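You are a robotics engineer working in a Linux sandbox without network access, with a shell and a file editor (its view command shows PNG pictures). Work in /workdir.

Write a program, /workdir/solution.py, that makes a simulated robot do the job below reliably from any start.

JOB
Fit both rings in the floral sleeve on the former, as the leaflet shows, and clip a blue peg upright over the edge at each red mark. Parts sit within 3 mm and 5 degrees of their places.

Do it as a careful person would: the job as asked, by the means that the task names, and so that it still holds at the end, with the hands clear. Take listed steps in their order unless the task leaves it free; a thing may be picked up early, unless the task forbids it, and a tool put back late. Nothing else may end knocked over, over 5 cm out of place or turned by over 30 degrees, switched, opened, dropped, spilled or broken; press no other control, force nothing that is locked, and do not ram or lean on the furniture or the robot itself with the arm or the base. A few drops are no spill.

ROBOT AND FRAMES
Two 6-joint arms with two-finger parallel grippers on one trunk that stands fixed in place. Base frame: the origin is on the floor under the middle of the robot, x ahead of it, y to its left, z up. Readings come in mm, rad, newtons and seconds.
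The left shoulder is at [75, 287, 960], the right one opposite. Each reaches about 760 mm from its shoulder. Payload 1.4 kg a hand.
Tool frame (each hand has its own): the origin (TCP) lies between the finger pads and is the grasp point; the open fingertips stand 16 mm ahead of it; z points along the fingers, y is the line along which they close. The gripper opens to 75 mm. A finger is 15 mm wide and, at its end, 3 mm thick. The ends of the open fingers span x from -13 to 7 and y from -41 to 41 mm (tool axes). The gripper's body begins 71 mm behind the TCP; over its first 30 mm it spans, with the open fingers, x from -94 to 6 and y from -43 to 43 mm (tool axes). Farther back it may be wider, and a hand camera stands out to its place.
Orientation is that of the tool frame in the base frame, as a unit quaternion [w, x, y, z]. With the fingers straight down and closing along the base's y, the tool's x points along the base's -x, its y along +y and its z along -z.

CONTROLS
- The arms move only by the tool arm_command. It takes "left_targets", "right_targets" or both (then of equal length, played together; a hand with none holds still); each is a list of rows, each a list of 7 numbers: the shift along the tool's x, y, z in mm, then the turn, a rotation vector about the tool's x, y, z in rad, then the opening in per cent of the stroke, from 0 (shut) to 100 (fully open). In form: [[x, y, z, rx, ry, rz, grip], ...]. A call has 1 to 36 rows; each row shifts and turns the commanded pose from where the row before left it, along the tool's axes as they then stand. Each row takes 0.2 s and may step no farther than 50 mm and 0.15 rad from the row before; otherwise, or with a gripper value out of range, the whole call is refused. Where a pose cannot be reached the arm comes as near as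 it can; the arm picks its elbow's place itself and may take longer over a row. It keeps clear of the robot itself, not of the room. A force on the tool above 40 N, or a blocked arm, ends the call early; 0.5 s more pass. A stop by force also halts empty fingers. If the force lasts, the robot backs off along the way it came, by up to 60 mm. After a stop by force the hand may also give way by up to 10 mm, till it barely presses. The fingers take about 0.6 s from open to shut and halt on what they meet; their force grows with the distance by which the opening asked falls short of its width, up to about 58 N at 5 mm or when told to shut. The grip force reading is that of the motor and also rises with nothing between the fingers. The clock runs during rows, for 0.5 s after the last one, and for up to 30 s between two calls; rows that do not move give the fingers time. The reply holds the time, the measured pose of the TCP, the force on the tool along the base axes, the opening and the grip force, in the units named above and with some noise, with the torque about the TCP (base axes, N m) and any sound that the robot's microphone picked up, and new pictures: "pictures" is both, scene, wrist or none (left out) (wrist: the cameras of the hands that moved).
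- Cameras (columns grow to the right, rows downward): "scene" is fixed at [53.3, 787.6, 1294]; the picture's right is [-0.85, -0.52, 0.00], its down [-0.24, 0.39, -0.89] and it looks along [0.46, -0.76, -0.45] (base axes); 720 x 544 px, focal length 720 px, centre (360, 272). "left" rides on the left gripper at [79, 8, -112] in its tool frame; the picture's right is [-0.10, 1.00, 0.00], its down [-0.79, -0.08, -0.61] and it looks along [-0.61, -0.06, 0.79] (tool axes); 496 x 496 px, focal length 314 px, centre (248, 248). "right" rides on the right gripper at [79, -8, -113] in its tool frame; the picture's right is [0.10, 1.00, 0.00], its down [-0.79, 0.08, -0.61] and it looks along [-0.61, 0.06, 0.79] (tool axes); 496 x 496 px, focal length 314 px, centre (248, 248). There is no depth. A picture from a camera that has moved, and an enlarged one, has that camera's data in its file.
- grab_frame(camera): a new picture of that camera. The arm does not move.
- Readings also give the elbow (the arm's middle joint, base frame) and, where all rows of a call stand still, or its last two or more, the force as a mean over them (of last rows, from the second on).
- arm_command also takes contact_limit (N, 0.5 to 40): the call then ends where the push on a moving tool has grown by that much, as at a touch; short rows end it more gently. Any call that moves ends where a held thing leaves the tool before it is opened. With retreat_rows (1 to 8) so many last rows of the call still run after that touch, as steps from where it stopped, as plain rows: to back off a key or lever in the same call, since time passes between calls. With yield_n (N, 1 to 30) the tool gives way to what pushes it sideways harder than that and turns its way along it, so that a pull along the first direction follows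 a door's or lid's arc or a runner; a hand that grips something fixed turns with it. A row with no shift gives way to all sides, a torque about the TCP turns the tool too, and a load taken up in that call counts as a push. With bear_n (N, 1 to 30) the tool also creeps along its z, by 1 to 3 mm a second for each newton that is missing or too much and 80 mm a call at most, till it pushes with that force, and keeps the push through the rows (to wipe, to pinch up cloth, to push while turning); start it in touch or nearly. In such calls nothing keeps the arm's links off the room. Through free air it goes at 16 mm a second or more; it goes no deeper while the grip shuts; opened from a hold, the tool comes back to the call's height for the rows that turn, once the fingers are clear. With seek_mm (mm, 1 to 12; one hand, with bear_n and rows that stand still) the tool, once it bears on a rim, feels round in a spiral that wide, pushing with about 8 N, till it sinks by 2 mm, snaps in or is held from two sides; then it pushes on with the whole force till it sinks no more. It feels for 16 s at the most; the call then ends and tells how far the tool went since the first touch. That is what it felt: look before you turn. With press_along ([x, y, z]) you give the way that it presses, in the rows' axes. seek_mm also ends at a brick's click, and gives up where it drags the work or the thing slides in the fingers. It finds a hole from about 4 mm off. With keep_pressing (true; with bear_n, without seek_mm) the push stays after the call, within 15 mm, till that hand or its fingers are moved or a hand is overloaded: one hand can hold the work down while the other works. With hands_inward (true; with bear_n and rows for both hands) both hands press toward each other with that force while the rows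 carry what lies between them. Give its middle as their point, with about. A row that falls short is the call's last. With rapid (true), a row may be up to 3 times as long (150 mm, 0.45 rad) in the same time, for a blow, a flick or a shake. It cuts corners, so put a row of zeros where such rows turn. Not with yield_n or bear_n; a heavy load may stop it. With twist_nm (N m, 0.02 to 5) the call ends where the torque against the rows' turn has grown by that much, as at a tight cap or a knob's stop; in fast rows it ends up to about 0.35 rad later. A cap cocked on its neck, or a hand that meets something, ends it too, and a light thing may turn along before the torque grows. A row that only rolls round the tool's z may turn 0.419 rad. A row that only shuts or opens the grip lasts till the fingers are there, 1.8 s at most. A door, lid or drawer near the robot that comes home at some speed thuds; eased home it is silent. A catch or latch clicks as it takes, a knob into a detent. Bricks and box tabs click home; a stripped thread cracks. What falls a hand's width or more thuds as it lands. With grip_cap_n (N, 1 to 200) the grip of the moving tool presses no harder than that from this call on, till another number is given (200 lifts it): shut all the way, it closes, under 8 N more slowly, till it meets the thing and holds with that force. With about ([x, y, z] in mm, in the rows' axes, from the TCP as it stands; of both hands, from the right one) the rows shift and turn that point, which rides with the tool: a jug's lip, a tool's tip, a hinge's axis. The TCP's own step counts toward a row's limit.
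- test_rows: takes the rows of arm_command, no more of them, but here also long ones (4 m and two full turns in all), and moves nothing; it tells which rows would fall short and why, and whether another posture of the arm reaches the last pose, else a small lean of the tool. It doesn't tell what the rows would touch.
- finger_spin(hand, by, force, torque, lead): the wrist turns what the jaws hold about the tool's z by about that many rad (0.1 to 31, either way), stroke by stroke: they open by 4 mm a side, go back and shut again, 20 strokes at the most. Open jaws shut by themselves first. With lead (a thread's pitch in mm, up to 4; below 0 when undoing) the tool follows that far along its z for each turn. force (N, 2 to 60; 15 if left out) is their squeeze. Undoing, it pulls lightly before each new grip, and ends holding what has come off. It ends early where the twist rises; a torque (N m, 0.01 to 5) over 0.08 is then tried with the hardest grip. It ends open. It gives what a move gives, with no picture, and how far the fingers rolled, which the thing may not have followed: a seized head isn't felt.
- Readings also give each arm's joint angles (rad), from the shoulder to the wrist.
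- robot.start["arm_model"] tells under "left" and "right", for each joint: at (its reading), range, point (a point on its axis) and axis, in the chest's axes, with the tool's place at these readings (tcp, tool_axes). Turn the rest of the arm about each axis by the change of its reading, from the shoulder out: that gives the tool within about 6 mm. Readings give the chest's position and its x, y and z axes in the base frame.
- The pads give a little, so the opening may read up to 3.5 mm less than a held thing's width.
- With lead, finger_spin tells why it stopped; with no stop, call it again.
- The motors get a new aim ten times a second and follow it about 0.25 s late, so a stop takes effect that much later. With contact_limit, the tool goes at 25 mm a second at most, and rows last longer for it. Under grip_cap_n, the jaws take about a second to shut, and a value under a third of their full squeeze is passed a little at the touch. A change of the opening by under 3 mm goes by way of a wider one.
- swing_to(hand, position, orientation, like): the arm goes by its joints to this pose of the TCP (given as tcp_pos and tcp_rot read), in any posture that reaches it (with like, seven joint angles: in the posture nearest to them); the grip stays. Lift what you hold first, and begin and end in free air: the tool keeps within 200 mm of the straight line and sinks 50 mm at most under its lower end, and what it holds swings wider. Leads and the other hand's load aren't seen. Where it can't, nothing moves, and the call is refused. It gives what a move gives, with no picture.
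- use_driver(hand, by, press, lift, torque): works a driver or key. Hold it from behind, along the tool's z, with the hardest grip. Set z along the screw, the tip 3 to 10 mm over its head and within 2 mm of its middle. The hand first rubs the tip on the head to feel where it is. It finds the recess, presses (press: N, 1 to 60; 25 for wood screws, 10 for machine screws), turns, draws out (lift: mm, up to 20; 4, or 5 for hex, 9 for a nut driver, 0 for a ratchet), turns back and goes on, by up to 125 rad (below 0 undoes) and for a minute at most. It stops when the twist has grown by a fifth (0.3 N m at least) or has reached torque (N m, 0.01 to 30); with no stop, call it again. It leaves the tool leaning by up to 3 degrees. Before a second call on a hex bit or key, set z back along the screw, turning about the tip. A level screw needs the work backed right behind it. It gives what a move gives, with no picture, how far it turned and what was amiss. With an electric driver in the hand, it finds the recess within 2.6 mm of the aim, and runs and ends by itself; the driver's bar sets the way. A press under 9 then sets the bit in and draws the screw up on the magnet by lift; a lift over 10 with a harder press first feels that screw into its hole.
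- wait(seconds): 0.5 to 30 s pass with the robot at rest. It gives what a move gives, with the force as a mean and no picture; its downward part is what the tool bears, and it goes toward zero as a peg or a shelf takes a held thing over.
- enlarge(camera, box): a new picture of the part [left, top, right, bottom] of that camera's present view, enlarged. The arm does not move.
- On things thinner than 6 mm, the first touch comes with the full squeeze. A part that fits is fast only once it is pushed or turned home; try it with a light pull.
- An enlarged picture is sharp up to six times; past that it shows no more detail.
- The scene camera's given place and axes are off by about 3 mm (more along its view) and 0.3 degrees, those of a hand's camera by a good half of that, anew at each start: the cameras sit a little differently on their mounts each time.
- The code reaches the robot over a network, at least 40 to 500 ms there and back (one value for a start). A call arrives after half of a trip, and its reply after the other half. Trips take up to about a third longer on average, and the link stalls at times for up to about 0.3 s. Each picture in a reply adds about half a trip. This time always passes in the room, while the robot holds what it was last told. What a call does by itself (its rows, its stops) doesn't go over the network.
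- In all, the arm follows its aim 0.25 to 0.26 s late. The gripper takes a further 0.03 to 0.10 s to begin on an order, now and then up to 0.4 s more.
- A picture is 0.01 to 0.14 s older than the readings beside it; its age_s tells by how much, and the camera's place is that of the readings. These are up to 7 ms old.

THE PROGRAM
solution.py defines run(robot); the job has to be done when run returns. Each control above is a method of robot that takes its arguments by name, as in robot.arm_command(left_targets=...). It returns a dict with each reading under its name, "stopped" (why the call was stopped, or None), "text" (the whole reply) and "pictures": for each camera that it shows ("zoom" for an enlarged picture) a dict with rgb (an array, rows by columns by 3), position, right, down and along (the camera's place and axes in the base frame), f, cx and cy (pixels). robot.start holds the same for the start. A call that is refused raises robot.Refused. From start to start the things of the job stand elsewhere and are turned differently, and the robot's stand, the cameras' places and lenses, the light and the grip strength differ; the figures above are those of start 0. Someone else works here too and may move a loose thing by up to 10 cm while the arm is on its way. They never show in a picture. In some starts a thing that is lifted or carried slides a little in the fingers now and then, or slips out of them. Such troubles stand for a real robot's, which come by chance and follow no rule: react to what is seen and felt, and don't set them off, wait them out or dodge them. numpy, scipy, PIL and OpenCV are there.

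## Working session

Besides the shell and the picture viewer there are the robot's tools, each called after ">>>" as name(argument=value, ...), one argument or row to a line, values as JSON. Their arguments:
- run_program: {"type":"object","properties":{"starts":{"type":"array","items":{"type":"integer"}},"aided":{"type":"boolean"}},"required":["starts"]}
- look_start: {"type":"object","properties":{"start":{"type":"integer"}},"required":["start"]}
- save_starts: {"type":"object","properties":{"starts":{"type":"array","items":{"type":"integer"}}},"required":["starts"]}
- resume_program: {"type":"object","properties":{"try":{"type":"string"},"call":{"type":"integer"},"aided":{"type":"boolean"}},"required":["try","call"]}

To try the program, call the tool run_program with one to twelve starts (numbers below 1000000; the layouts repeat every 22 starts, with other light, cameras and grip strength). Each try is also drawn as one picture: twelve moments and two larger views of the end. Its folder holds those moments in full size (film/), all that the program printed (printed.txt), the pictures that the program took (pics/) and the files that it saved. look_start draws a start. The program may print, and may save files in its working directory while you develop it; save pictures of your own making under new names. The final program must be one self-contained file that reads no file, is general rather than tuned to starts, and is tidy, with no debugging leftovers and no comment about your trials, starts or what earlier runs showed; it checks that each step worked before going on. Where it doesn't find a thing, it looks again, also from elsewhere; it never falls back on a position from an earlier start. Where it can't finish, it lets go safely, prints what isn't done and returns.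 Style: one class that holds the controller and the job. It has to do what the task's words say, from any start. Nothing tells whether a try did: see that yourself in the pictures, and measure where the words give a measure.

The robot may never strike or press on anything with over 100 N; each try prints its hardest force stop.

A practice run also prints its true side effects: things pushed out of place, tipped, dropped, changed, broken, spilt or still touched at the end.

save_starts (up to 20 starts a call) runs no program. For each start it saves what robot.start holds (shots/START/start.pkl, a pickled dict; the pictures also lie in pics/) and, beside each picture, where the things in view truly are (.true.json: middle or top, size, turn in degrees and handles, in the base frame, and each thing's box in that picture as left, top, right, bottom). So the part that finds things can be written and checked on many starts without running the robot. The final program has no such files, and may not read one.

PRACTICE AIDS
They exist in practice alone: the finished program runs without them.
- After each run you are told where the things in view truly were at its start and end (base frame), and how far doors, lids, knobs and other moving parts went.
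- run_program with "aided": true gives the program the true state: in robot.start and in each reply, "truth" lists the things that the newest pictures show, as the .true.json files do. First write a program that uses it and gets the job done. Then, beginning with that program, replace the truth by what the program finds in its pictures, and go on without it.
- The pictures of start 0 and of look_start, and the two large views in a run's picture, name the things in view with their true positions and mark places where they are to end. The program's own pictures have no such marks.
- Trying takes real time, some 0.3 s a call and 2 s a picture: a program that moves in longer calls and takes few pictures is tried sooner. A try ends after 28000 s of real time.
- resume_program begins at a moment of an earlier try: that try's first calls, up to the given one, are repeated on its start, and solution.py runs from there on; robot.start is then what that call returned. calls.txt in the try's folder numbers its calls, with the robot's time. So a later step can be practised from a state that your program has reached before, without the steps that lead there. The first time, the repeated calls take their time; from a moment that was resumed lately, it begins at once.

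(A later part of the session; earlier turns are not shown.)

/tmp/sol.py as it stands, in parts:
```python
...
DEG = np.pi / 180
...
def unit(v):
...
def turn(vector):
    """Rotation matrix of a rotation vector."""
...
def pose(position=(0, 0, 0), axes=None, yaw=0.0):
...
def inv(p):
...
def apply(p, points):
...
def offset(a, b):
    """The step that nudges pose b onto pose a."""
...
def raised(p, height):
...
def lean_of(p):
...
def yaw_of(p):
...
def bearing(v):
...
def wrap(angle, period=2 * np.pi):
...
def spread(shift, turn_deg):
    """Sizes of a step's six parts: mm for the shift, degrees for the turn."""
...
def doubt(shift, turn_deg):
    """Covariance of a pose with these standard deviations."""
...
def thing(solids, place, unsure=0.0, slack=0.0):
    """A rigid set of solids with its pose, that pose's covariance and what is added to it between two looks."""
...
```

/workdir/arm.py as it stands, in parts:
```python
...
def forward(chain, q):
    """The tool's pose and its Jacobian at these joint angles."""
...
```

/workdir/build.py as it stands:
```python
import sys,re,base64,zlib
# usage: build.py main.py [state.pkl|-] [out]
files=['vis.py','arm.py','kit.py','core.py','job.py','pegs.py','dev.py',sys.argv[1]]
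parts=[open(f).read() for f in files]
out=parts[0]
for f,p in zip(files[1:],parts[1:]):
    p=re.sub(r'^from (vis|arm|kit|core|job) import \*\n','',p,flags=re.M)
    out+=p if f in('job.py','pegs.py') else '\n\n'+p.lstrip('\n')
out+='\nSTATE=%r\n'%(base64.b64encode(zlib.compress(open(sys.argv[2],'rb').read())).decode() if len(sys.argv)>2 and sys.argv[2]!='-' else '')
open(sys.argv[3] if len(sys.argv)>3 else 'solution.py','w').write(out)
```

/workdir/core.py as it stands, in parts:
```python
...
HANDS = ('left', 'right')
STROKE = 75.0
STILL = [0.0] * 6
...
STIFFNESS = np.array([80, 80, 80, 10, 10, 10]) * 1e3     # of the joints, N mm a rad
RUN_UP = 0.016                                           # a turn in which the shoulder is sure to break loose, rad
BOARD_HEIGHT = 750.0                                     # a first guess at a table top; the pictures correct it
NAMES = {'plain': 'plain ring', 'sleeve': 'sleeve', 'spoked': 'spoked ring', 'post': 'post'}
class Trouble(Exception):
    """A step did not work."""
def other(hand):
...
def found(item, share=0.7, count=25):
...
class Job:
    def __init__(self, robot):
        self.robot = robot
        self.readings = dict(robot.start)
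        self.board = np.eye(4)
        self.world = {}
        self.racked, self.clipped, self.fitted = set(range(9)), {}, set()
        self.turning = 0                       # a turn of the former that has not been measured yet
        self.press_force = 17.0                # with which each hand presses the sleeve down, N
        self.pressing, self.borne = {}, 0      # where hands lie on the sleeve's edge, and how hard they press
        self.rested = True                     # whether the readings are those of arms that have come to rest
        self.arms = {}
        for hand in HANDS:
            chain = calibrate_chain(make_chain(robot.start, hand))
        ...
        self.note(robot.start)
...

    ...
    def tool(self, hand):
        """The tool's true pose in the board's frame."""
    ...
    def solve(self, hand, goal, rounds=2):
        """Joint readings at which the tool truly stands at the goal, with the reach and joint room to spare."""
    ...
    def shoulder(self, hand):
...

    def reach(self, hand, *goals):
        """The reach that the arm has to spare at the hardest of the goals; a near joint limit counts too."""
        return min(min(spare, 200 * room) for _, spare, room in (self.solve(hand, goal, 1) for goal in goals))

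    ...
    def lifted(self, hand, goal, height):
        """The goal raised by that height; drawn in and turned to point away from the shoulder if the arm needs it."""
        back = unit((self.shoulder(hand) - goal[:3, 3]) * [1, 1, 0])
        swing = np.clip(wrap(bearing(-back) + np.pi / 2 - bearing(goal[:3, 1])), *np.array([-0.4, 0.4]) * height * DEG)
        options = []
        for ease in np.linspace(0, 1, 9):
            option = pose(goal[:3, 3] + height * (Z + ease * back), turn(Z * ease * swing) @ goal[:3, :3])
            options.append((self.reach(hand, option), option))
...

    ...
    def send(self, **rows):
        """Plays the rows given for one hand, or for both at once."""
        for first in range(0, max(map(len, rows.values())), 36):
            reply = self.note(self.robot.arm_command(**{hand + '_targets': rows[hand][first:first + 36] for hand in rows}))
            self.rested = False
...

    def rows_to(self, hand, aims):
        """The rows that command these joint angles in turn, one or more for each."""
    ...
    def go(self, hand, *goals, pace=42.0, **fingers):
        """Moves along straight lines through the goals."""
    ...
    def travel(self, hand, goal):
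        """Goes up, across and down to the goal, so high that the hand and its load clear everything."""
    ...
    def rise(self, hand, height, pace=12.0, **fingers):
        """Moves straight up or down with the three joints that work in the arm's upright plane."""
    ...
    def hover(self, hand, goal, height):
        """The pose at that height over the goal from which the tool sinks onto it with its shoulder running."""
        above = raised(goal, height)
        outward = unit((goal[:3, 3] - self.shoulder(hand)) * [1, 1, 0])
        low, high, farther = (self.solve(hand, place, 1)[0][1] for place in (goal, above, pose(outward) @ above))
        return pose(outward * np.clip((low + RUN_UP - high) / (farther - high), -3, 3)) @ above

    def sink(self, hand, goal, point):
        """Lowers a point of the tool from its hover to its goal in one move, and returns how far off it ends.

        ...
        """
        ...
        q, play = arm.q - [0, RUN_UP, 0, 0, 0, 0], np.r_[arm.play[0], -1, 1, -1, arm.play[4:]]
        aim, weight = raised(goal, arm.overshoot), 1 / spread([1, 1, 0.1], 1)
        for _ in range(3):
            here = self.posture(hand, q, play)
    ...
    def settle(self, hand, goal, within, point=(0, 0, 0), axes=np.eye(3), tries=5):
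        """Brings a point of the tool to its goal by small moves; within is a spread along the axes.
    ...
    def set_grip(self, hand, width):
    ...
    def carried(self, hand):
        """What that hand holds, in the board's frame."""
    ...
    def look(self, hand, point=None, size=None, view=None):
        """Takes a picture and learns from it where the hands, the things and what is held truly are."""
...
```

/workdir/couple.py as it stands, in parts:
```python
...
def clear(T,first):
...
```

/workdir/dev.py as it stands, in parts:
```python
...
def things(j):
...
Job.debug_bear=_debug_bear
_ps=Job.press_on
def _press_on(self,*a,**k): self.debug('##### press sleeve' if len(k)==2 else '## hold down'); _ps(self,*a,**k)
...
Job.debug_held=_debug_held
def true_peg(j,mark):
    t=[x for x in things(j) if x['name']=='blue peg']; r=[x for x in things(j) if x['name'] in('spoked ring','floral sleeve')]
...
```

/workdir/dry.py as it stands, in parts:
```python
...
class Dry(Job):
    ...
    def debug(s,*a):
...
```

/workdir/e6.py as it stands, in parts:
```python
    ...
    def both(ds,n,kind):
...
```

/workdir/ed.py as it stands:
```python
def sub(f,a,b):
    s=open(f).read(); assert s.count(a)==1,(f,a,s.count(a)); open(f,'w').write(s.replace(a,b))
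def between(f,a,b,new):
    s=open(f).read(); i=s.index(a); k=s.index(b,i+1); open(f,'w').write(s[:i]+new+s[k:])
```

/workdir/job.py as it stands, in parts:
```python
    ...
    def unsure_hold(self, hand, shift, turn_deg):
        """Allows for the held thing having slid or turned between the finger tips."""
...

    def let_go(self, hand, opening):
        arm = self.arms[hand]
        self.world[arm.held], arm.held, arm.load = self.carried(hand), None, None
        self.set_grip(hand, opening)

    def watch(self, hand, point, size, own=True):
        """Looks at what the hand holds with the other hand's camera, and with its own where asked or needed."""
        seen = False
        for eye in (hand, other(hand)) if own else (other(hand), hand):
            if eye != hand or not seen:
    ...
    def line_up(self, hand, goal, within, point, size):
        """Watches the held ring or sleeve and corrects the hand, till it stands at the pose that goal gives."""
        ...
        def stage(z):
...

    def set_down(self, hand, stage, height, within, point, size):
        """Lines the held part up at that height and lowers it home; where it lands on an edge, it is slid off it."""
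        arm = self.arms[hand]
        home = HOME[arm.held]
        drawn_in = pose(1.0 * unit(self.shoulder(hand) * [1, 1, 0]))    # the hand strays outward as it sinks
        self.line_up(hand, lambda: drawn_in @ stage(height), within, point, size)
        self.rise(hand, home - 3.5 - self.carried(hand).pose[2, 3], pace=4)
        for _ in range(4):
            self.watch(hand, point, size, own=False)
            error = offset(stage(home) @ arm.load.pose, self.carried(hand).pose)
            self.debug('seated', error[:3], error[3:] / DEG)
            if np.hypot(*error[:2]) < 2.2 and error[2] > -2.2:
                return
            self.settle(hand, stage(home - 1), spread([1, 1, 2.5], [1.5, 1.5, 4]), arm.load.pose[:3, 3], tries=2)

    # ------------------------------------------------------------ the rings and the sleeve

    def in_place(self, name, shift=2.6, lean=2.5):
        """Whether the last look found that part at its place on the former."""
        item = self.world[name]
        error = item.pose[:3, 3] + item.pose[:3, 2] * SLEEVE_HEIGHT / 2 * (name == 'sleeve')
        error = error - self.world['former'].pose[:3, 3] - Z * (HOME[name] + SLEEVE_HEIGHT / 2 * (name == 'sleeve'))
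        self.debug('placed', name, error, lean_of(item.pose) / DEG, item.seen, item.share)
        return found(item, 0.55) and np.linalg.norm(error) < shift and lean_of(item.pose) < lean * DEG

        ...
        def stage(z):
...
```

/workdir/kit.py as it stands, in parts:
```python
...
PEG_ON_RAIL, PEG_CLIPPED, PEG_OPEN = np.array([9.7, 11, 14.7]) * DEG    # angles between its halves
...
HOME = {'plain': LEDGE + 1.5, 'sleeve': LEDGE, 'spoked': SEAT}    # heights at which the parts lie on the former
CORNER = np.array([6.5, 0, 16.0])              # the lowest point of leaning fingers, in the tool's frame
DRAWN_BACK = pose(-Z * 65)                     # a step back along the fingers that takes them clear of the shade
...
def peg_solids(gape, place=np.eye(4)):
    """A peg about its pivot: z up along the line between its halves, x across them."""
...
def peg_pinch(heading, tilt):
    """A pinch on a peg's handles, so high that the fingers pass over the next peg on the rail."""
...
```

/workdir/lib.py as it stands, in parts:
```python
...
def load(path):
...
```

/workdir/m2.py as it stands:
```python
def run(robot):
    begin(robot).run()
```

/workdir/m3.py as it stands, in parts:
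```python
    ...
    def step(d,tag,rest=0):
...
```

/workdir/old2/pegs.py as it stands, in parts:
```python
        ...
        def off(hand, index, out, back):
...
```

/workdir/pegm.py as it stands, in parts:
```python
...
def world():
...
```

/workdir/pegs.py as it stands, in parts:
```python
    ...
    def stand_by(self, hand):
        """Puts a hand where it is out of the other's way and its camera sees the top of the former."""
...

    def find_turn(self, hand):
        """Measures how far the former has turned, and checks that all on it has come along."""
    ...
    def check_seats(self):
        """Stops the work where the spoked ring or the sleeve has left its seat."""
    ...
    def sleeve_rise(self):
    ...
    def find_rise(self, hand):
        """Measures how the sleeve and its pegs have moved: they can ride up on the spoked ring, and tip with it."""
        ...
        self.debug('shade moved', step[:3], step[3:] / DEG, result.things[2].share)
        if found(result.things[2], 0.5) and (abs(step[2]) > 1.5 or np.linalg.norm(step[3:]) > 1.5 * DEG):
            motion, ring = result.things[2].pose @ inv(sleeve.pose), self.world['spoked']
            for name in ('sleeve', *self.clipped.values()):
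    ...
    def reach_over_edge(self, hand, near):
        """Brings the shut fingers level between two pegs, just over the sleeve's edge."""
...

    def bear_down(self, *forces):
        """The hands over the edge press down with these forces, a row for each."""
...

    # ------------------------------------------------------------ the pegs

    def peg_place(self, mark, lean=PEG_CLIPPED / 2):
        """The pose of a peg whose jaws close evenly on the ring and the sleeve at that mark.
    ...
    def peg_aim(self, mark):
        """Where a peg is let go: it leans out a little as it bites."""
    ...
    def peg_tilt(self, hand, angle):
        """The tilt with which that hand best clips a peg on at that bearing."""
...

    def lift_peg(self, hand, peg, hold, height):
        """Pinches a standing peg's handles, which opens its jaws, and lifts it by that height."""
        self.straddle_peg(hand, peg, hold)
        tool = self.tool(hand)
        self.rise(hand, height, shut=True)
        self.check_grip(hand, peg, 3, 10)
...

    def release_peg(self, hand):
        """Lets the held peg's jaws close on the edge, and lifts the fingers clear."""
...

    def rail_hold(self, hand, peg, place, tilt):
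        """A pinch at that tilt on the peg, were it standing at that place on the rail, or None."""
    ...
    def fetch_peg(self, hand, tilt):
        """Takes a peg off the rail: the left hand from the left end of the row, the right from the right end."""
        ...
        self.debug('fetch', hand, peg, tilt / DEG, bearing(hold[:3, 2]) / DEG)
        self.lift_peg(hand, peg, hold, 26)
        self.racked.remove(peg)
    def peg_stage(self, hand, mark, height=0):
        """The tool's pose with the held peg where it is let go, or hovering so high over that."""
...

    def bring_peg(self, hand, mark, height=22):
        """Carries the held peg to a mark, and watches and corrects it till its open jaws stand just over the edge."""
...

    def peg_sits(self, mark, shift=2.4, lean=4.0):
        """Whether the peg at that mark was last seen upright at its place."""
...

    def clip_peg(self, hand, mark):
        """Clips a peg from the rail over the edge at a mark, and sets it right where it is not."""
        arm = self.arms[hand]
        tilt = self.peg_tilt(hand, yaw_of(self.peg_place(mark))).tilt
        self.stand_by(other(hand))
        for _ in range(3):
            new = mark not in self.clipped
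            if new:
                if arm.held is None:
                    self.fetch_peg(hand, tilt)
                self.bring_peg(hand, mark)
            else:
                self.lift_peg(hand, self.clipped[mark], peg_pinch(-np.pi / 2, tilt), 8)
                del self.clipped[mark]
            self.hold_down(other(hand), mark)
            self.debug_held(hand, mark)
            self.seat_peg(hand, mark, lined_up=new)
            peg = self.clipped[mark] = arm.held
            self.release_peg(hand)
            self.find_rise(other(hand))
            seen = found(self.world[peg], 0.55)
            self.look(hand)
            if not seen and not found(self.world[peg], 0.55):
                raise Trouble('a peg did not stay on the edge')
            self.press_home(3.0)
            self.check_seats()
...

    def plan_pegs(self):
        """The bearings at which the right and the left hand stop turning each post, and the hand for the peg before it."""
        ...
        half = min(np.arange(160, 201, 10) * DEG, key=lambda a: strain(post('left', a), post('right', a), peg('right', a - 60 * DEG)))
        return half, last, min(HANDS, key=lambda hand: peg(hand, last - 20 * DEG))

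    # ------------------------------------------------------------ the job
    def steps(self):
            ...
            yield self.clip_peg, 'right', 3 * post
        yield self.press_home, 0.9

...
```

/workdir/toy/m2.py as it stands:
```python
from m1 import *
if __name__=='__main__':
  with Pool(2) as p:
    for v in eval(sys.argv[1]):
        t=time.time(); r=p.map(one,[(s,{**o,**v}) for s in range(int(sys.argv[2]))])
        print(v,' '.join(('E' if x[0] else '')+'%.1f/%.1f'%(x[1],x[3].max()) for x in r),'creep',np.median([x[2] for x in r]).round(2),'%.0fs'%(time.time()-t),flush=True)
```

```bash
cd /workdir && cat > e1.py <<'EOF'
from ed import *
# --- core
sub('core.py','''        self.pressing, self.borne = {}, 0      # where hands lie on the sleeve's edge, and how hard they press
''','''        self.pressing = {}                     # the places on the sleeve's edge over which hands stand to press
''')
sub('core.py','''        for first in range(0, max(map(len, rows.values())), 36):
''','''        count = max(map(len, rows.values()))
        rows = {hand: own + [STILL + own[-1][6:]] * (count - len(own)) for hand, own in rows.items()}
        for first in range(0, count, 36):
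''')
sub('core.py','''        aim, weight = raised(goal, arm.overshoot), 1 / spread([1, 1, 0.1], 1)
''','''        aim, weight = pose(0.5 * self.outward(hand, goal) + Z * arm.overshoot) @ goal, 1 / spread([1, 1, 0.1], 1)
''')
sub('core.py','''        above = raised(goal, height)
        outward = unit((goal[:3, 3] - self.shoulder(hand)) * [1, 1, 0])
''','''        above, outward = raised(goal, height), self.outward(hand, goal)
''')
sub('core.py','''        back = unit((self.shoulder(hand) - goal[:3, 3]) * [1, 1, 0])
        swing = np.clip(wrap(bearing(-back) + np.pi''','''        outward = self.outward(hand, goal)
        swing = np.clip(wrap(bearing(outward) + np.pi''')
sub('core.py','height * (Z + ease * back)','height * (Z - ease * outward)')
sub('core.py','''    def reach(self, hand, *goals):
''','''    def outward(self, hand, place):
        """The level direction from that hand's shoulder to a pose."""
        return unit((place[:3, 3] - self.shoulder(hand)) * [1, 1, 0])

    def reach(self, hand, *goals):
''')
# --- job
between('job.py','    def set_down(','    # ------------------------------------------------------------ the rings','''    def set_down(self, hand, stage, height, within, point, size):
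        """Lines the held part up at that height and lowers it home.

        Where it lands on an edge, it is slid off it, or else lifted and lowered anew.
        """
        arm = self.arms[hand]
        home = HOME[arm.held]
        allowance = -1.7 * self.outward(hand, np.eye(4))    # the hand strays outward as it sinks
        for attempt in range(4):
            if attempt:
                self.rise(hand, height + 3 - self.carried(hand).pose[2, 3], pace=6)
            self.line_up(hand, lambda: pose(allowance) @ stage(height), within, point, size)
            self.rise(hand, home - 3.5 - self.carried(hand).pose[2, 3], pace=4)
            for slide in (True, False):
                self.watch(hand, point, size, own=False)
                error = offset(stage(home) @ arm.load.pose, self.carried(hand).pose)
                self.debug('seated', error[:3], error[3:] / DEG)
                if np.hypot(*error[:2]) < 2.2 + 0.2 * attempt and error[2] > -2.2 - 0.2 * attempt:
                    return
                if slide:
                    allowance = allowance + np.clip(error[:3], -3, 3) * [0.5, 0.5, 0]
                    self.settle(hand, stage(home - 1), spread([1, 1, 2.5], [1.5, 1.5, 4]), arm.load.pose[:3, 3], tries=2)

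''')
sub('job.py','''    def let_go(self, hand, opening):
        arm = self.arms[hand]
        self.world[arm.held], arm.held, arm.load = self.carried(hand), None, None
        self.set_grip(hand, opening)
''','''    def let_go(self, hand, opening):
        """Opens the fingers so wide; a hand that stands over the sleeve's edge holds the sleeve down meanwhile."""
        arm = self.arms[hand]
        self.world[arm.held], arm.held, arm.load = self.carried(hand), None, None
        if self.pressing:
            self.bear_down(HOLD_FORCE, hand, opening)
        else:
            self.set_grip(hand, opening)
''')
sub('core.py','''BOARD_HEIGHT = 750.0 ''','''HOLD_FORCE = 12.0                                        # with which a hand holds the sleeve down, N
BOARD_HEIGHT = 750.0 ''')
# --- pegs
sub('pegs.py','''        if found(result.things[2], 0.5) and (abs(step[2]) > 1.5 or np.linalg.norm(step[3:]) > 1.5 * DEG):
''','''        plausible = found(result.things[2], 0.55 if step[2] > 3 else 0.7) and self.sleeve_rise() + step[2] > -1
        if plausible and (abs(step[2]) > 1.5 or np.linalg.norm(step[3:]) > 1.5 * DEG):
''')
between('pegs.py','    def bear_down(','    # ------------------------------------------------------------ the pegs','''    def pressing_rows(self, *forces):
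        """The rows with which the hands over the edge press down with these forces in turn."""
        rows = {}
        for hand, place in self.pressing.items():
            q = self.solve(hand, place)[0]
            rows[hand] = self.rows_to(hand, q - np.outer(forces, forward(self.arms[hand].chain, q)[1][2] / STIFFNESS))
        return rows

    def touch_edge(self):
        """The hands over the edge come down on it lightly."""
        self.send(**self.pressing_rows(-0.5, 0, 1, 2, 3))
        self.debug_bear(self.pressing, [3])
        for hand, place in self.pressing.items():
            if not -12 < (apply(self.tool(hand), CORNER) - apply(place, CORNER))[2] < 6:
                self.send(**self.pressing_rows(1, -1))
                raise Trouble('the fingers do not rest on the edge of the sleeve')

    def bear_down(self, force, hand=None, opening=None):
        """The hands on the edge press with that force for a moment, in which the hand named here opens so wide."""
        ramp = np.linspace(3, force, int(force / 3) + 1)
        up, down = self.pressing_rows(*ramp[1:], force, force), self.pressing_rows(*[force] * 5, *ramp[::-1], 1, -1)
        rows = {presser: up[presser] + down[presser] for presser in up}
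        if hand:
            arm = self.arms[hand]
            rows[hand] = [STILL + [arm.grip]] * len(up[other(hand)]) + [STILL + [100 * opening / STROKE]]
            arm.grip = rows[hand][-1][6]
        self.send(**rows)

    def lift_off(self):
        """Takes the hands that stand over the sleeve's edge away from it."""
        places, self.pressing = self.pressing, {}
        for hand, place in places.items():
            self.go(hand, raised(place, 14), raised(place, 14) @ DRAWN_BACK, pace=14)
        for hand in places:
            self.arms[hand].grip = 100 * 28 / STROKE
            self.stand_by(hand)

    def ready_to_hold(self, hand, mark):
        """Brings a hand over the sleeve's edge while the other has a peg over that mark, if there is room for both.

        Once the pegs reach half round, the snap of one more can set the sleeve riding up unless it is held down.
        """
        angle = yaw_of(self.peg_place(mark))
        if len(self.clipped) >= 4 and (hand == 'right' or angle > 122 * DEG):
            self.debug('## hold down')
            self.reach_over_edge(hand, angle - 60 * DEG if hand == 'left' else angle + 140 * DEG)

    def press_home(self, allowed):
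        """Where the sleeve has ridden up by more than is allowed, presses it back onto its ledge."""
        for tries in range(4):
            self.debug('RISE', self.sleeve_rise(), lean_of(self.world['sleeve'].pose) / DEG)
            if self.sleeve_rise() < allowed + 0.7 * tries:
                return
            try:
                self.debug('##### press sleeve')
                self.reach_over_edge('left', 110 * DEG)
                self.reach_over_edge('right', 280 * DEG)
                self.touch_edge()
                self.bear_down(self.press_force)
            except Trouble as trouble:
                print(f'press_home: {trouble}')
                self.press_force *= 0.9
            self.lift_off()
            for name in ('sleeve', *self.clipped.values()):
                self.world[name].doubt = self.world[name].doubt + doubt([0, 0, 1.5], 0)
            for hand in HANDS:
                self.find_rise(hand)

''')
between('pegs.py','    def release_peg(','    def rail_hold(','''    def release_peg(self, hand, mark):
        """Lets the held peg's jaws close on the edge, and lifts the fingers clear."""
        if self.pressing:
            self.touch_edge()
        peg = self.clipped[mark] = self.arms[hand].held
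        self.let_go(hand, 28)
        self.world[peg] = thing(peg_solids(PEG_CLIPPED), self.world[peg].pose,
                                doubt([1.2, 1.2, 1.8], 2.5), doubt([0.2, 0.2, 0.3], 0.25))
        self.lift_off()
        self.rise(hand, 24)

''')
between('pegs.py','    def bring_peg(','    def peg_sits(','''    def poise_peg(self, hand, mark):
        """Eases the held peg's open jaws to their place over the edge."""
        jaws = (self.arms[hand].load.pose @ JAWS)[:3, 3]
        self.settle(hand, self.peg_stage(hand, mark, PEG_HOVER), 0.8 * JAWS_WITHIN, jaws, self.peg_aim(mark)[:3, :3], tries=4)

    def bring_peg(self, hand, mark):
        """Carries the held peg to a mark, and watches and corrects it till its open jaws stand just over the edge."""
        arm = self.arms[hand]
        middle = self.peg_place(mark)[:3, 3] * [0.5, 0.5, 0.9]
        self.travel(hand, self.lifted(hand, self.peg_stage(hand, mark), PEG_HOVER + 12))
        self.unsure_hold(hand, 1.5, 2.0)
        self.watch(hand, middle, 200)
        self.go(hand, self.peg_stage(hand, mark, PEG_HOVER), pace=8)
        for attempt in range(7):
            self.poise_peg(hand, mark)
            self.watch(hand, middle, 200, own=attempt % 2 == 0)
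            error = offset(inv(self.peg_stage(hand, mark, PEG_HOVER) @ arm.load.pose) @ self.carried(hand).pose @ JAWS, JAWS)
            self.debug('peg error', PEG_HOVER, error[:3], error[3:] / DEG)
            if (np.abs(error) < JAWS_WITHIN * (1 + attempt / 8)).all():
                return
        raise Trouble('a peg does not line up')

    def seat_peg(self, hand, mark):
        """Lowers the held peg's open jaws astride the edge; where they end amiss, lifts them and does it anew."""
        point, axes = apply(self.arms[hand].load.pose, -Z * 8), self.peg_aim(mark)[:3, :3]
        for attempt in range(10):
            if attempt:
                self.rise(hand, PEG_HOVER + 8, pace=8)
                self.go(hand, self.peg_stage(hand, mark, PEG_HOVER), pace=8)
                self.poise_peg(hand, mark)
            error = self.sink(hand, self.peg_stage(hand, mark), point) @ axes
            if abs(error[0]) < 3 and np.hypot(0.8 * error[1], error[2]) < 1.0 + 0.12 * attempt:
                return
            if error[2] > 7:
                break
        raise Trouble('a peg does not get down over the edge')

''')
between('pegs.py','    def clip_peg(','    def plan_pegs(','''    def clip_peg(self, hand, mark):
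        """Clips a peg from the rail over the edge at a mark, and sets it right where it is not."""
        tilt = self.peg_tilt(hand, yaw_of(self.peg_place(mark))).tilt
        self.stand_by(other(hand))
        for attempt in range(3):
            if mark in self.clipped:
                self.lift_peg(hand, self.clipped[mark], peg_pinch(-np.pi / 2, tilt))
                del self.clipped[mark]
            elif self.arms[hand].held is None:
                self.fetch_peg(hand, tilt)
            self.bring_peg(hand, mark)
            self.ready_to_hold(other(hand), mark)
            self.seat_peg(hand, mark)
            self.release_peg(hand, mark)
            self.find_rise(other(hand))
            seen = found(self.world[self.clipped[mark]], 0.55)
            self.look(hand)
            if not seen and not found(self.world[self.clipped[mark]], 0.55):
                raise Trouble('a peg did not stay on the edge')
            self.press_home(3.0)
            self.check_seats()
            if self.peg_sits(mark, 2.2 + 0.3 * attempt, 4 + 0.4 * attempt):
                return

''')
sub('pegs.py','def peg_sits(self, mark, shift=2.4, lean=4.0):','def peg_sits(self, mark, shift, lean):')
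sub('pegs.py','''    def lift_peg(self, hand, peg, hold, height):
        """Pinches a standing peg's handles, which opens its jaws, and lifts it by that height."""''','''    def lift_peg(self, hand, peg, hold):
        """Pinches a standing peg's handles, which opens its jaws, and lifts it off."""''')
sub('pegs.py','self.rise(hand, height, shut=True)','self.rise(hand, 26, shut=True)')
sub('pegs.py','self.lift_peg(hand, peg, hold, 26)','self.lift_peg(hand, peg, hold)')
sub('pegs.py','''        return half, last, min(HANDS, key=lambda hand: peg(hand, last - 20 * DEG))
''','''        return half, last, 'left' if peg('left', last - 20 * DEG) < max(peg('right', last - 20 * DEG), 80) else 'right'
''')
sub('pegs.py','yield self.press_home, 0.9','yield self.press_home, 1.5')
# dev
between('dev.py','_ps=Job.press_on','def true_peg','')
between('dry.py','    def bear_down(','    def find_turn','''    def touch_edge(s):
        for h in s.pressing: s.go(h,s.pressing[h])
    def bear_down(s,f,hand=None,opening=None):
        if hand: s.set_grip(hand,opening)
''')
EOF
python3 e1.py && sed -n 1,30p kit.py && grep -n "DRAWN_BACK" kit.py core.py arm.py
```

```text
from arm import *
from itertools import product

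# ---------------------------------------------------------------- the kit
# The board's frame lies on its top face, in the middle of the former's nest. Lengths are in mm.

RING = 71.5                      # radius of both rings, to the middle of the wire
SLEEVE, SLEEVE_HEIGHT = 75.0, 110.0
LEDGE, STEP_TOP, POST_TOP = 22.0, 30.0, 135.2
RIM = LEDGE + SLEEVE_HEIGHT
HUB, HUB_TOP = 20.0, 12.5
MARKS = (20 + 40 * np.arange(9)) * DEG
PLAIN_REST, SLEEVE_REST, SPOKED_REST = np.array([[-105, 345, 15.5], [0, 190, 0], [-5, -240, 15.5]])
PEG_SLOTS = [np.array([-175.2, -136.0 - 31 * k, 57.0]) for k in range(9)]
PEG_JAW, PEG_HANDLE = 40.0, 33.0               # from the pivot to either end
PEG_ON_RAIL, PEG_CLIPPED, PEG_OPEN = np.array([9.7, 11, 14.7]) * DEG    # angles between its halves
PEG_RISE = 25.0                                # from the clipped edge up to the pivot
PEG_CREEP = 0.25                               # how far a peg rides up while one more is fitted
RAIL_END = -400.0                              # the last place for a peg along the rail
POST_WIDTH = 17.5
SEAT = 130.4                                   # height of the spoked ring's wire in the notches
HOME = {'plain': LEDGE + 1.5, 'sleeve': LEDGE, 'spoked': SEAT}    # heights at which the parts lie on the former
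CORNER = np.array([6.5, 0, 16.0])              # the lowest point of leaning fingers, in the tool's frame
DRAWN_BACK = pose(-Z * 65)                     # a step back along the fingers that takes them clear of the shade


def board_solids():
    solids = [block([-55, 0, -6], [320, 860, 12], pitch=10), block([-177.3, -260, 16], [4.2, 300, 32], pitch=8)]
    solids += [block([94, 0, 3], [10, 39.6, 6], pose(yaw=k * np.pi / 2)) for k in range(4)]
    for side in (-1, 1):
kit.py:24:DRAWN_BACK = pose(-Z * 65)                     # a step back along the fingers that takes them clear of the shade
```

```bash
cd /workdir && python3 - <<'EOF'
from ed import *
sub('kit.py','''RAIL_END =''','''PEG_HOVER = 22.0                               # the height over its place at which a peg is lined up
JAWS = pose(-Z * 30)                           # the part of a peg that is lined up, and how closely (mm, degrees)
JAWS_WITHIN = spread([1.2, 1.7, 4], [1.8, 1.8, 3])
RAIL_END =''')
EOF
python3 build.py m2.py && (python3 dry.py 0123 > /tmp/d1.txt 2>&1 & python3 dry.py 4567 > /tmp/d2.txt 2>&1; wait); grep -hE "====|plan [0-9]|TROUBLE|UNREACH|ARMS|Done|Not done|Error|time|Traceback" /tmp/d1.txt /tmp/d2.txt | cut -c1-150
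```

```text
========= (634, 40)
[120] plan 200.0 120.0 left
[366] ARMS left 40 ready_to_hold reach_over_edge travel
[371] ARMS left 28 ready_to_hold reach_over_edge go
[378] ARMS left 27 release_peg lift_off go
[381] ARMS left 44 lift_off stand_by travel
[429] ARMS left 44 ready_to_hold reach_over_edge travel
[433] ARMS left 28 ready_to_hold reach_over_edge go
[441] ARMS left 26 release_peg lift_off go
[443] ARMS left 43 lift_off stand_by travel
[469] ARMS left 38 lift_peg straddle_peg travel
[475] ARMS left 41 fetch_peg lift_peg rise
[477] ARMS left 40 clip_peg bring_peg travel
[546] ARMS left 41 ready_to_hold reach_over_edge travel
[551] ARMS left 29 ready_to_hold reach_over_edge go
[558] ARMS left 27 release_peg lift_off go
[560] ARMS left 44 lift_off stand_by travel
Done.
time 573.8000000000003 looks 111 calls 204 cpu 8.394241349
========= (684, 40)
[122] plan 200.0 120.0 left
[388] ARMS left 44 ready_to_hold reach_over_edge travel
[393] ARMS left 25 ready_to_hold reach_over_edge go
[401] ARMS left 23 release_peg lift_off go
[459] ARMS left 25 ready_to_hold reach_over_edge go
[466] ARMS left 23 release_peg lift_off go
[574] ARMS left 44 ready_to_hold reach_over_edge travel
[579] ARMS left 25 ready_to_hold reach_over_edge go
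[587] ARMS left 23 release_peg lift_off go
Done.
time 602.8000000000005 looks 113 calls 214 cpu 9.189850241
========= (634, -10)
[121] plan 190.0 120.0 left
[367] ARMS left 38 ready_to_hold reach_over_edge travel
[372] ARMS left 31 ready_to_hold reach_over_edge go
[379] ARMS left 28 release_peg lift_off go
[381] ARMS left 40 lift_off stand_by travel
[422] ARMS left 29 ready_to_hold reach_over_edge travel
[427] ARMS left 27 ready_to_hold reach_over_edge go
[434] ARMS left 24 release_peg lift_off go
[437] ARMS left 28 lift_off stand_by travel
[531] ARMS left 37 ready_to_hold reach_over_edge travel
[535] ARMS left 31 ready_to_hold reach_over_edge go
[543] ARMS left 28 release_peg lift_off go
[545] ARMS left 39 lift_off stand_by travel
Done.
time 558.6000000000003 looks 109 calls 196 cpu 8.269670950000002
========= (634, -60)
[122] plan 170.0 120.0 left
[368] ARMS left 35 ready_to_hold reach_over_edge travel
[373] ARMS left 31 ready_to_hold reach_over_edge go
[380] ARMS left 27 release_peg lift_off go
[382] ARMS left 35 lift_off stand_by travel
[421] ARMS left 42 ready_to_hold reach_over_edge travel
[426] ARMS left 33 ready_to_hold reach_over_edge go
[433] ARMS left 29 release_peg lift_off go
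[436] ARMS left 38 lift_off stand_by travel
[541] ARMS left 35 ready_to_hold reach_over_edge travel
[545] ARMS left 32 ready_to_hold reach_over_edge go
[553] ARMS left 27 release_peg lift_off go
[555] ARMS left 36 lift_off stand_by travel
Done.
time 568.3000000000003 looks 110 calls 201 cpu 8.377053019999998
========= (684, -60)
[122] plan 170.0 125.0 right
[363] ARMS left 27 ready_to_hold reach_over_edge go
[371] ARMS left 24 release_peg lift_off go
[417] ARMS left 24 ready_to_hold reach_over_edge go
[424] ARMS left 21 release_peg lift_off go
[545] ARMS left 27 ready_to_hold reach_over_edge go
[552] ARMS left 23 release_peg lift_off go
Done.
time 567.9 looks 110 calls 199 cpu 8.867934110999999
========= (534, -110)
[119] plan 160.0 120.0 left
[143] ARMS right 44 clip_peg bring_peg travel
[263] ARMS right 44 clip_peg bring_peg travel
[300] ARMS left 34 lift_peg straddle_peg travel
[307] ARMS left 35 clip_peg bring_peg travel
[368] ARMS left 38 ready_to_hold reach_over_edge travel
[373] ARMS left 34 ready_to_hold reach_over_edge go
[380] ARMS left 33 release_peg lift_off go
[382] ARMS left 41 lift_off stand_by travel
[422] ARMS left 44 ready_to_hold reach_over_edge travel
[427] ARMS left 35 ready_to_hold reach_over_edge go
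[434] ARMS left 35 release_peg lift_off go
[437] ARMS left 42 lift_off stand_by travel
[473] ARMS left 22 lift_peg straddle_peg travel
[480] ARMS left 40 fetch_peg lift_peg rise
[482] ARMS left 30 clip_peg bring_peg travel
[543] ARMS left 39 ready_to_hold reach_over_edge travel
[547] ARMS left 34 ready_to_hold reach_over_edge go
[555] ARMS left 33 release_peg lift_off go
[557] ARMS left 41 lift_off stand_by travel
Done.
time 570.0000000000006 looks 110 calls 204 cpu 7.803096186000001
========= (584, -110)
[119] plan 160.0 120.0 left
[144] ARMS right 41 clip_peg bring_peg travel
[164] ARMS right 44 turn_former stand_by travel
[264] ARMS right 41 clip_peg bring_peg travel
[284] ARMS right 44 turn_former stand_by travel
[370] ARMS left 32 ready_to_hold reach_over_edge travel
[374] ARMS left 33 ready_to_hold reach_over_edge go
[382] ARMS left 32 release_peg lift_off go
[384] ARMS left 34 lift_off stand_by travel
[424] ARMS left 38 ready_to_hold reach_over_edge travel
[429] ARMS left 35 ready_to_hold reach_over_edge go
[437] ARMS left 33 release_peg lift_off go
[439] ARMS left 36 lift_off stand_by travel
[476] ARMS left 38 lift_peg straddle_peg travel
[545] ARMS left 32 ready_to_hold reach_over_edge travel
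[549] ARMS left 33 ready_to_hold reach_over_edge go
[557] ARMS left 32 release_peg lift_off go
[559] ARMS left 34 lift_off stand_by travel
Done.
time 572.3000000000005 looks 110 calls 203 cpu 8.290476244999997
========= (684, -110)
[122] plan 160.0 125.0 right
[365] ARMS left 25 ready_to_hold reach_over_edge go
[373] ARMS left 22 release_peg lift_off go
[419] ARMS left 24 ready_to_hold reach_over_edge go
[427] ARMS left 21 release_peg lift_off go
[525] ARMS left 25 ready_to_hold reach_over_edge go
[532] ARMS left 22 release_peg lift_off go
Done.
time 547.4000000000002 looks 108 calls 192 cpu 8.478829173999998
```

>>> run_program(
  starts=[0,11,9,2],
  aided=true,
)

```text
start 0: the program ran to its end; ended at 781 s after 506 calls; force stops 0; side effects: none; picture: runs/048_start0/film.png
truly, at the start (base frame, mm): plain ring middle [529.0, 385.0, 767.0], turned -90.0 degrees; floral sleeve middle [634.0, 230.0, 807.0], turned -90.0 degrees; spoked ring middle [629.0, -200.0, 773.0], turned -90.0 degrees; blue peg middle [462.0, -96.0, 806.0], turned 0.0 degrees; blue peg middle [462.0, -127.0, 806.0], turned 0.0 degrees; blue peg middle [462.0, -158.0, 806.0], turned 0.0 degrees; blue peg middle [462.0, -189.0, 806.0], turned 0.0 degrees; blue peg middle [462.0, -220.0, 806.0], turned 0.0 degrees; blue peg middle [462.0, -251.0, 806.0], turned 0.0 degrees; blue peg middle [462.0, -282.0, 806.0], turned 0.0 degrees; blue peg middle [462.0, -313.0, 806.0], turned 0.0 degrees; blue peg middle [462.0, -344.0, 806.0], turned 0.0 degrees; blue peg lever middle [454.0, -344.0, 803.0], turned to 9.7 degrees (shut 0.0, open 15.0); blue peg lever middle [454.0, -313.0, 803.0], turned to 9.7 degrees (shut 0.0, open 15.0); blue peg lever middle [454.0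, -282.0, 803.0], turned to 9.7 degrees (shut 0.0, open 15.0); blue peg lever middle [454.0, -251.0, 803.0], turned to 9.7 degrees (shut 0.0, open 15.0)
truly, at the end (base frame, mm): floral sleeve middle [635.0, 41.0, 830.0], turned -130.0 degrees; spoked ring middle [635.0, 40.0, 888.0], turned -90.0 degrees; blue peg middle [575.0, -10.0, 905.0], turned 40.0 degrees; blue peg middle [707.0, 14.0, 906.0], turned 26.0 degrees; blue peg middle [621.0, 118.0, 906.0], turned 156.0 degrees; blue peg middle [574.0, 91.0, 906.0], turned 59.0 degrees; blue peg middle [674.0, 108.0, 906.0], turned 41.0 degrees; blue peg middle [708.0, 66.0, 907.0], turned 38.0 degrees; blue peg middle [673.0, -27.0, 904.0], turned 28.0 degrees; blue peg middle [622.0, -36.0, 906.0], turned 47.0 degrees; blue peg middle [556.0, 40.0, 905.0], turned -51.0 degrees; blue peg lever middle [580.0, 86.0, 904.0], turned to 12.6 degrees (shut 0.0, open 15.0); blue peg lever middle [623.0, 110.0, 903.0], turned to 12.6 degrees (shut 0.0, open 15.0); blue peg lever middle [564.0, 40.0, 903.0], turned to 12.3 degrees (shut 0.0, open 15.0); blue peg lever middle [623.0, -29.0, 903.0], turned to 9.8 degrees (shut 0.0, open 15.0); blue peg lever middle [581.0, -5.0, 903.0], turned to 11.3 degrees (shut 0.0, open 15.0)
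truly, parts that move: blue peg lever turns from 0 (shut) to 15 (open) degrees: 9.7 at the start, 9.5 to 9.7 on the way, 9.5 at the end; blue peg lever turns from 0 (shut) to 15 (open) degrees: 9.7 at the start, 9.5 to 9.7 on the way, 9.5 at the end; blue peg lever turns from 0 (shut) to 15 (open) degrees: 9.7 at the start, 9.5 to 9.7 on the way, 9.5 at the end; blue peg lever turns from 0 (shut) to 15 (open) degrees: 9.7 at the start, 9.5 to 9.7 on the way, 9.5 at the end; blue peg lever turns from 0 (shut) to 15 (open) degrees: 9.7 at the start, 9.6 to 9.7 on the way, 9.6 at the end; blue peg lever turns from 0 (shut) to 15 (open) degrees: 9.7 at the start, 9.5 to 9.7 on the way, 9.5 at the end; blue peg lever turns from 0 (shut) to 15 (open) degrees: 9.7 at the start, 9.5 to 9.7 on the way, 9.5 at the end; blue peg lever turns from 0 (shut) to 15 (open) degrees: 9.7 at the start, 9.5 to 9.7 on the way, 9.5 at the end
Done.

start 11: the program ran to its end; ended at 857 s after 691 calls; force stops 0; side effects: none; picture: runs/048_start11/film.png
truly, at the start (base frame, mm): plain ring middle [579.0, 385.0, 767.0], turned -90.0 degrees; floral sleeve middle [684.0, 230.0, 807.0], turned -90.0 degrees; spoked ring middle [679.0, -200.0, 773.0], turned -90.0 degrees; blue peg middle [512.0, -96.0, 806.0], turned 0.0 degrees; blue peg middle [512.0, -127.0, 806.0], turned 0.0 degrees; blue peg middle [512.0, -158.0, 806.0], turned 0.0 degrees; blue peg middle [512.0, -189.0, 806.0], turned 0.0 degrees; blue peg middle [512.0, -220.0, 806.0], turned 0.0 degrees; blue peg middle [512.0, -251.0, 806.0], turned 0.0 degrees; blue peg middle [512.0, -282.0, 806.0], turned 0.0 degrees; blue peg middle [512.0, -313.0, 806.0], turned 0.0 degrees; blue peg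 middle [512.0, -344.0, 806.0], turned 0.0 degrees; blue peg lever middle [504.0, -96.0, 803.0], turned to 9.7 degrees (shut 0.0, open 15.0); blue peg lever middle [504.0, -127.0, 803.0], turned to 9.7 degrees (shut 0.0, open 15.0); blue peg lever middle [504.0, -344.0, 803.0], turned to 9.7 degrees (shut 0.0, open 15.0); blue peg lever middle [504.0, -313.0, 803.0], turned to 9.7 degrees (shut 0.0, open 15.0)
truly, at the end (base frame, mm): floral sleeve middle [685.0, 41.0, 830.0], turned -130.0 degrees; spoked ring middle [685.0, 40.0, 888.0], turned -90.0 degrees; blue peg middle [624.0, -9.0, 907.0], turned 115.0 degrees; blue peg middle [758.0, 14.0, 906.0], turned -1.0 degrees; blue peg middle [672.0, 118.0, 907.0], turned 110.0 degrees; blue peg middle [625.0, 91.0, 905.0], turned 54.0 degrees; blue peg middle [724.0, 108.0, 908.0], turned -2.0 degrees; blue peg middle [758.0, 68.0, 908.0], turned -47.0 degrees; blue peg middle [724.0, -27.0, 909.0], turned -152.0 degrees; blue peg middle [672.0, -36.0, 907.0], turned 162.0 degrees; blue peg middle [607.0, 42.0, 909.0], turned -42.0 degrees; blue peg lever middle [631.0, 86.0, 903.0], turned to 12.0 degrees (shut 0.0, open 15.0); blue peg lever middle [673.0, 110.0, 904.0], turned to 11.4 degrees (shut 0.0, open 15.0); blue peg lever middle [614.0, 42.0, 906.0], turned to 10.3 degrees (shut 0.0, open 15.0); blue peg lever middle [720.0, 101.0, 905.0], turned to 10.7 degrees (shut 0.0, open 15.0); blue peg lever middle [630.0, -4.0, 905.0], turned to 10.4 degrees (shut 0.0, open 15.0)
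truly, parts that move: blue peg lever turns from 0 (shut) to 15 (open) degrees: 9.7 at the start, 9.5 to 9.7 on the way, 9.5 at the end; blue peg lever turns from 0 (shut) to 15 (open) degrees: 9.7 at the start, 9.5 to 9.7 on the way, 9.5 at the end; blue peg lever turns from 0 (shut) to 15 (open) degrees: 9.7 at the start, 9.7 to 9.7 on the way, 9.7 at the end; blue peg lever turns from 0 (shut) to 15 (open) degrees: 9.7 at the start, 9.7 to 9.7 on the way, 9.7 at the end; blue peg lever turns from 0 (shut) to 15 (open) degrees: 9.7 at the start, 9.7 to 9.7 on the way, 9.7 at the end; blue peg lever turns from 0 (shut) to 15 (open) degrees: 9.7 at the start, 9.6 to 9.7 on the way, 9.6 at the end; blue peg lever turns from 0 (shut) to 15 (open) degrees: 9.7 at the start, 9.6 to 9.7 on the way, 9.6 at the end; blue peg lever turns from 0 (shut) to 15 (open) degrees: 9.7 at the start, 9.6 to 9.7 on the way, 9.6 at the end
clip_peg: a peg does not get down over the edge
clip_peg: a peg does not get down over the edge
Not done: the peg at mark 5 sits amiss; the peg at mark 8 sits amiss.

start 9: the program ran to its end; ended at 860 s after 530 calls; force stops 0; side effects: none; picture: runs/048_start9/film.png
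truly, at the start (base frame, mm): plain ring middle [479.0, 235.0, 767.0], turned -90.0 degrees; floral sleeve middle [584.0, 80.0, 807.0], turned -90.0 degrees; spoked ring middle [579.0, -350.0, 773.0], turned -90.0 degrees; blue peg middle [412.0, -246.0, 806.0], turned 0.0 degrees; blue peg middle [412.0, -277.0, 806.0], turned 0.0 degrees; blue peg middle [412.0, -308.0, 806.0], turned 0.0 degrees; blue peg middle [412.0, -370.0, 806.0], turned 0.0 degrees; blue peg middle [412.0, -432.0, 806.0], turned 0.0 degrees; blue peg middle [412.0, -463.0, 806.0], turned 0.0 degrees; blue peg middle [412.0, -494.0, 806.0], turned 0.0 degrees; blue peg lever middle [404.0, -494.0, 803.0], turned to 9.7 degrees (shut 0.0, open 15.0); blue peg lever middle [404.0, -463.0, 803.0], turned to 9.7 degrees (shut 0.0, open 15.0); blue peg lever middle [404.0, -432.0, 803.0], turned to 9.7 degrees (shut 0.0, open 15.0); blue peg lever middle [404.0, -401.0, 803.0], turned to 9.7 degrees (shut 0.0, open 15.0); blue peg lever middle [404.0, -370.0, 803.0], turned to 9.7 degrees (shut 0.0, open 15.0); blue peg lever middle [404.0, -339.0, 803.0], turned to 9.7 degrees (shut 0.0, open 15.0)
truly, at the end (base frame, mm): floral sleeve middle [584.0, -108.0, 830.0], turned -131.0 degrees; spoked ring middle [584.0, -109.0, 888.0], turned -91.0 degrees; blue peg middle [525.0, -58.0, 904.0], turned 57.0 degrees; blue peg middle [572.0, -32.0, 906.0], turned 137.0 degrees; blue peg middle [625.0, -43.0, 907.0], turned 51.0 degrees; blue peg middle [658.0, -85.0, 907.0], turned 30.0 degrees; blue peg middle [656.0, -139.0, 907.0], turned 27.0 degrees; blue peg middle [620.0, -178.0, 906.0], turned -148.0 degrees; blue peg middle [569.0, -186.0, 905.0], turned 154.0 degrees; blue peg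 middle [523.0, -158.0, 908.0], turned 107.0 degrees; blue peg middle [506.0, -108.0, 908.0], turned 81.0 degrees; blue peg lever middle [573.0, -40.0, 904.0], turned to 12.1 degrees (shut 0.0, open 15.0); blue peg lever middle [531.0, -63.0, 902.0], turned to 12.8 degrees (shut 0.0, open 15.0); blue peg lever middle [529.0, -154.0, 905.0], turned to 10.0 degrees (shut 0.0, open 15.0); blue peg lever middle [513.0, -108.0, 905.0], turned to 10.7 degrees (shut 0.0, open 15.0); blue peg lever middle [621.0, -49.0, 905.0], turned to 11.1 degrees (shut 0.0, open 15.0)
truly, parts that move: blue peg lever turns from 0 (shut) to 15 (open) degrees: 9.7 at the start, 9.5 to 9.7 on the way, 9.5 at the end; blue peg lever turns from 0 (shut) to 15 (open) degrees: 9.7 at the start, 9.5 to 9.7 on the way, 9.5 at the end; blue peg lever turns from 0 (shut) to 15 (open) degrees: 9.7 at the start, 9.5 to 9.7 on the way, 9.5 at the end; blue peg lever turns from 0 (shut) to 15 (open) degrees: 9.7 at the start, 9.5 to 9.7 on the way, 9.5 at the end; blue peg lever turns from 0 (shut) to 15 (open) degrees: 9.7 at the start, 9.5 to 9.7 on the way, 9.5 at the end; blue peg lever turns from 0 (shut) to 15 (open) degrees: 9.7 at the start, 9.5 to 9.7 on the way, 9.5 at the end; blue peg lever turns from 0 (shut) to 15 (open) degrees: 9.7 at the start, 9.5 to 9.7 on the way, 9.5 at the end; blue peg lever turns from 0 (shut) to 15 (open) degrees: 9.7 at the start, 9.5 to 9.7 on the way, 9.5 at the end
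Done.

start 2: the program ran to its end; ended at 769 s after 551 calls; force stops 0; side effects: none; picture: runs/048_start2/film.png
truly, at the start (base frame, mm): plain ring middle [529.0, 335.0, 767.0], turned -90.0 degrees; floral sleeve middle [634.0, 180.0, 807.0], turned -90.0 degrees; spoked ring middle [629.0, -250.0, 773.0], turned -90.0 degrees; blue peg middle [462.0, -146.0, 806.0], turned 0.0 degrees; blue peg middle [462.0, -177.0, 806.0], turned 0.0 degrees; blue peg middle [462.0, -208.0, 806.0], turned 0.0 degrees; blue peg middle [462.0, -239.0, 806.0], turned 0.0 degrees; blue peg middle [462.0, -270.0, 806.0], turned 0.0 degrees; blue peg middle [462.0, -301.0, 806.0], turned 0.0 degrees; blue peg middle [462.0, -332.0, 806.0], turned 0.0 degrees; blue peg middle [462.0, -363.0, 806.0], turned 0.0 degrees; blue peg middle [462.0, -394.0, 806.0], turned 0.0 degrees; blue peg lever middle [454.0, -394.0, 803.0], turned to 9.7 degrees (shut 0.0, open 15.0); blue peg lever middle [454.0, -363.0, 803.0], turned to 9.7 degrees (shut 0.0, open 15.0); blue peg lever middle [454.0, -332.0, 803.0], turned to 9.7 degrees (shut 0.0, open 15.0); blue peg lever middle [454.0, -146.0, 803.0], turned to 9.7 degrees (shut 0.0, open 15.0)
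truly, at the end (base frame, mm): floral sleeve middle [635.0, -8.0, 830.0], turned -131.0 degrees; spoked ring middle [635.0, -9.0, 888.0], turned -91.0 degrees; blue peg middle [574.0, -59.0, 907.0], turned 92.0 degrees; blue peg middle [707.0, -38.0, 905.0], turned 41.0 degrees; blue peg middle [622.0, 68.0, 906.0], turned 119.0 degrees; blue peg middle [575.0, 42.0, 904.0], turned 52.0 degrees; blue peg middle [674.0, 58.0, 907.0], turned 24.0 degrees; blue peg middle [708.0, 16.0, 907.0], turned -17.0 degrees; blue peg middle [673.0, -77.0, 906.0], turned -48.0 degrees; blue peg middle [620.0, -86.0, 907.0], turned 135.0 degrees; blue peg middle [556.0, -9.0, 908.0], turned 39.0 degrees; blue peg lever middle [581.0, 37.0, 902.0], turned to 13.3 degrees (shut 0.0, open 15.0); blue peg lever middle [623.0, 60.0, 903.0], turned to 12.2 degrees (shut 0.0, open 15.0); blue peg lever middle [564.0, -9.0, 905.0], turned to 11.6 degrees (shut 0.0, open 15.0); blue peg lever middle [622.0, -78.0, 905.0], turned to 9.8 degrees (shut 0.0, open 15.0); blue peg lever middle [580.0, -54.0, 904.0], turned to 11.1 degrees (shut 0.0, open 15.0)
truly, parts that move: blue peg lever turns from 0 (shut) to 15 (open) degrees: 9.7 at the start, 9.5 to 9.7 on the way, 9.5 at the end; blue peg lever turns from 0 (shut) to 15 (open) degrees: 9.7 at the start, 9.5 to 9.7 on the way, 9.5 at the end; blue peg lever turns from 0 (shut) to 15 (open) degrees: 9.7 at the start, 9.5 to 9.7 on the way, 9.5 at the end; blue peg lever turns from 0 (shut) to 15 (open) degrees: 9.7 at the start, 9.5 to 9.7 on the way, 9.5 at the end; blue peg lever turns from 0 (shut) to 15 (open) degrees: 9.7 at the start, 9.5 to 9.7 on the way, 9.5 at the end; blue peg lever turns from 0 (shut) to 15 (open) degrees: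 9.7 at the start, 9.5 to 9.7 on the way, 9.5 at the end; blue peg lever turns from 0 (shut) to 15 (open) degrees: 9.7 at the start, 9.5 to 9.7 on the way, 9.5 at the end; blue peg lever turns from 0 (shut) to 15 (open) degrees: 9.7 at the start, 9.6 to 9.7 on the way, 9.6 at the end
clip_peg: a peg does not get down over the edge
Done.
```

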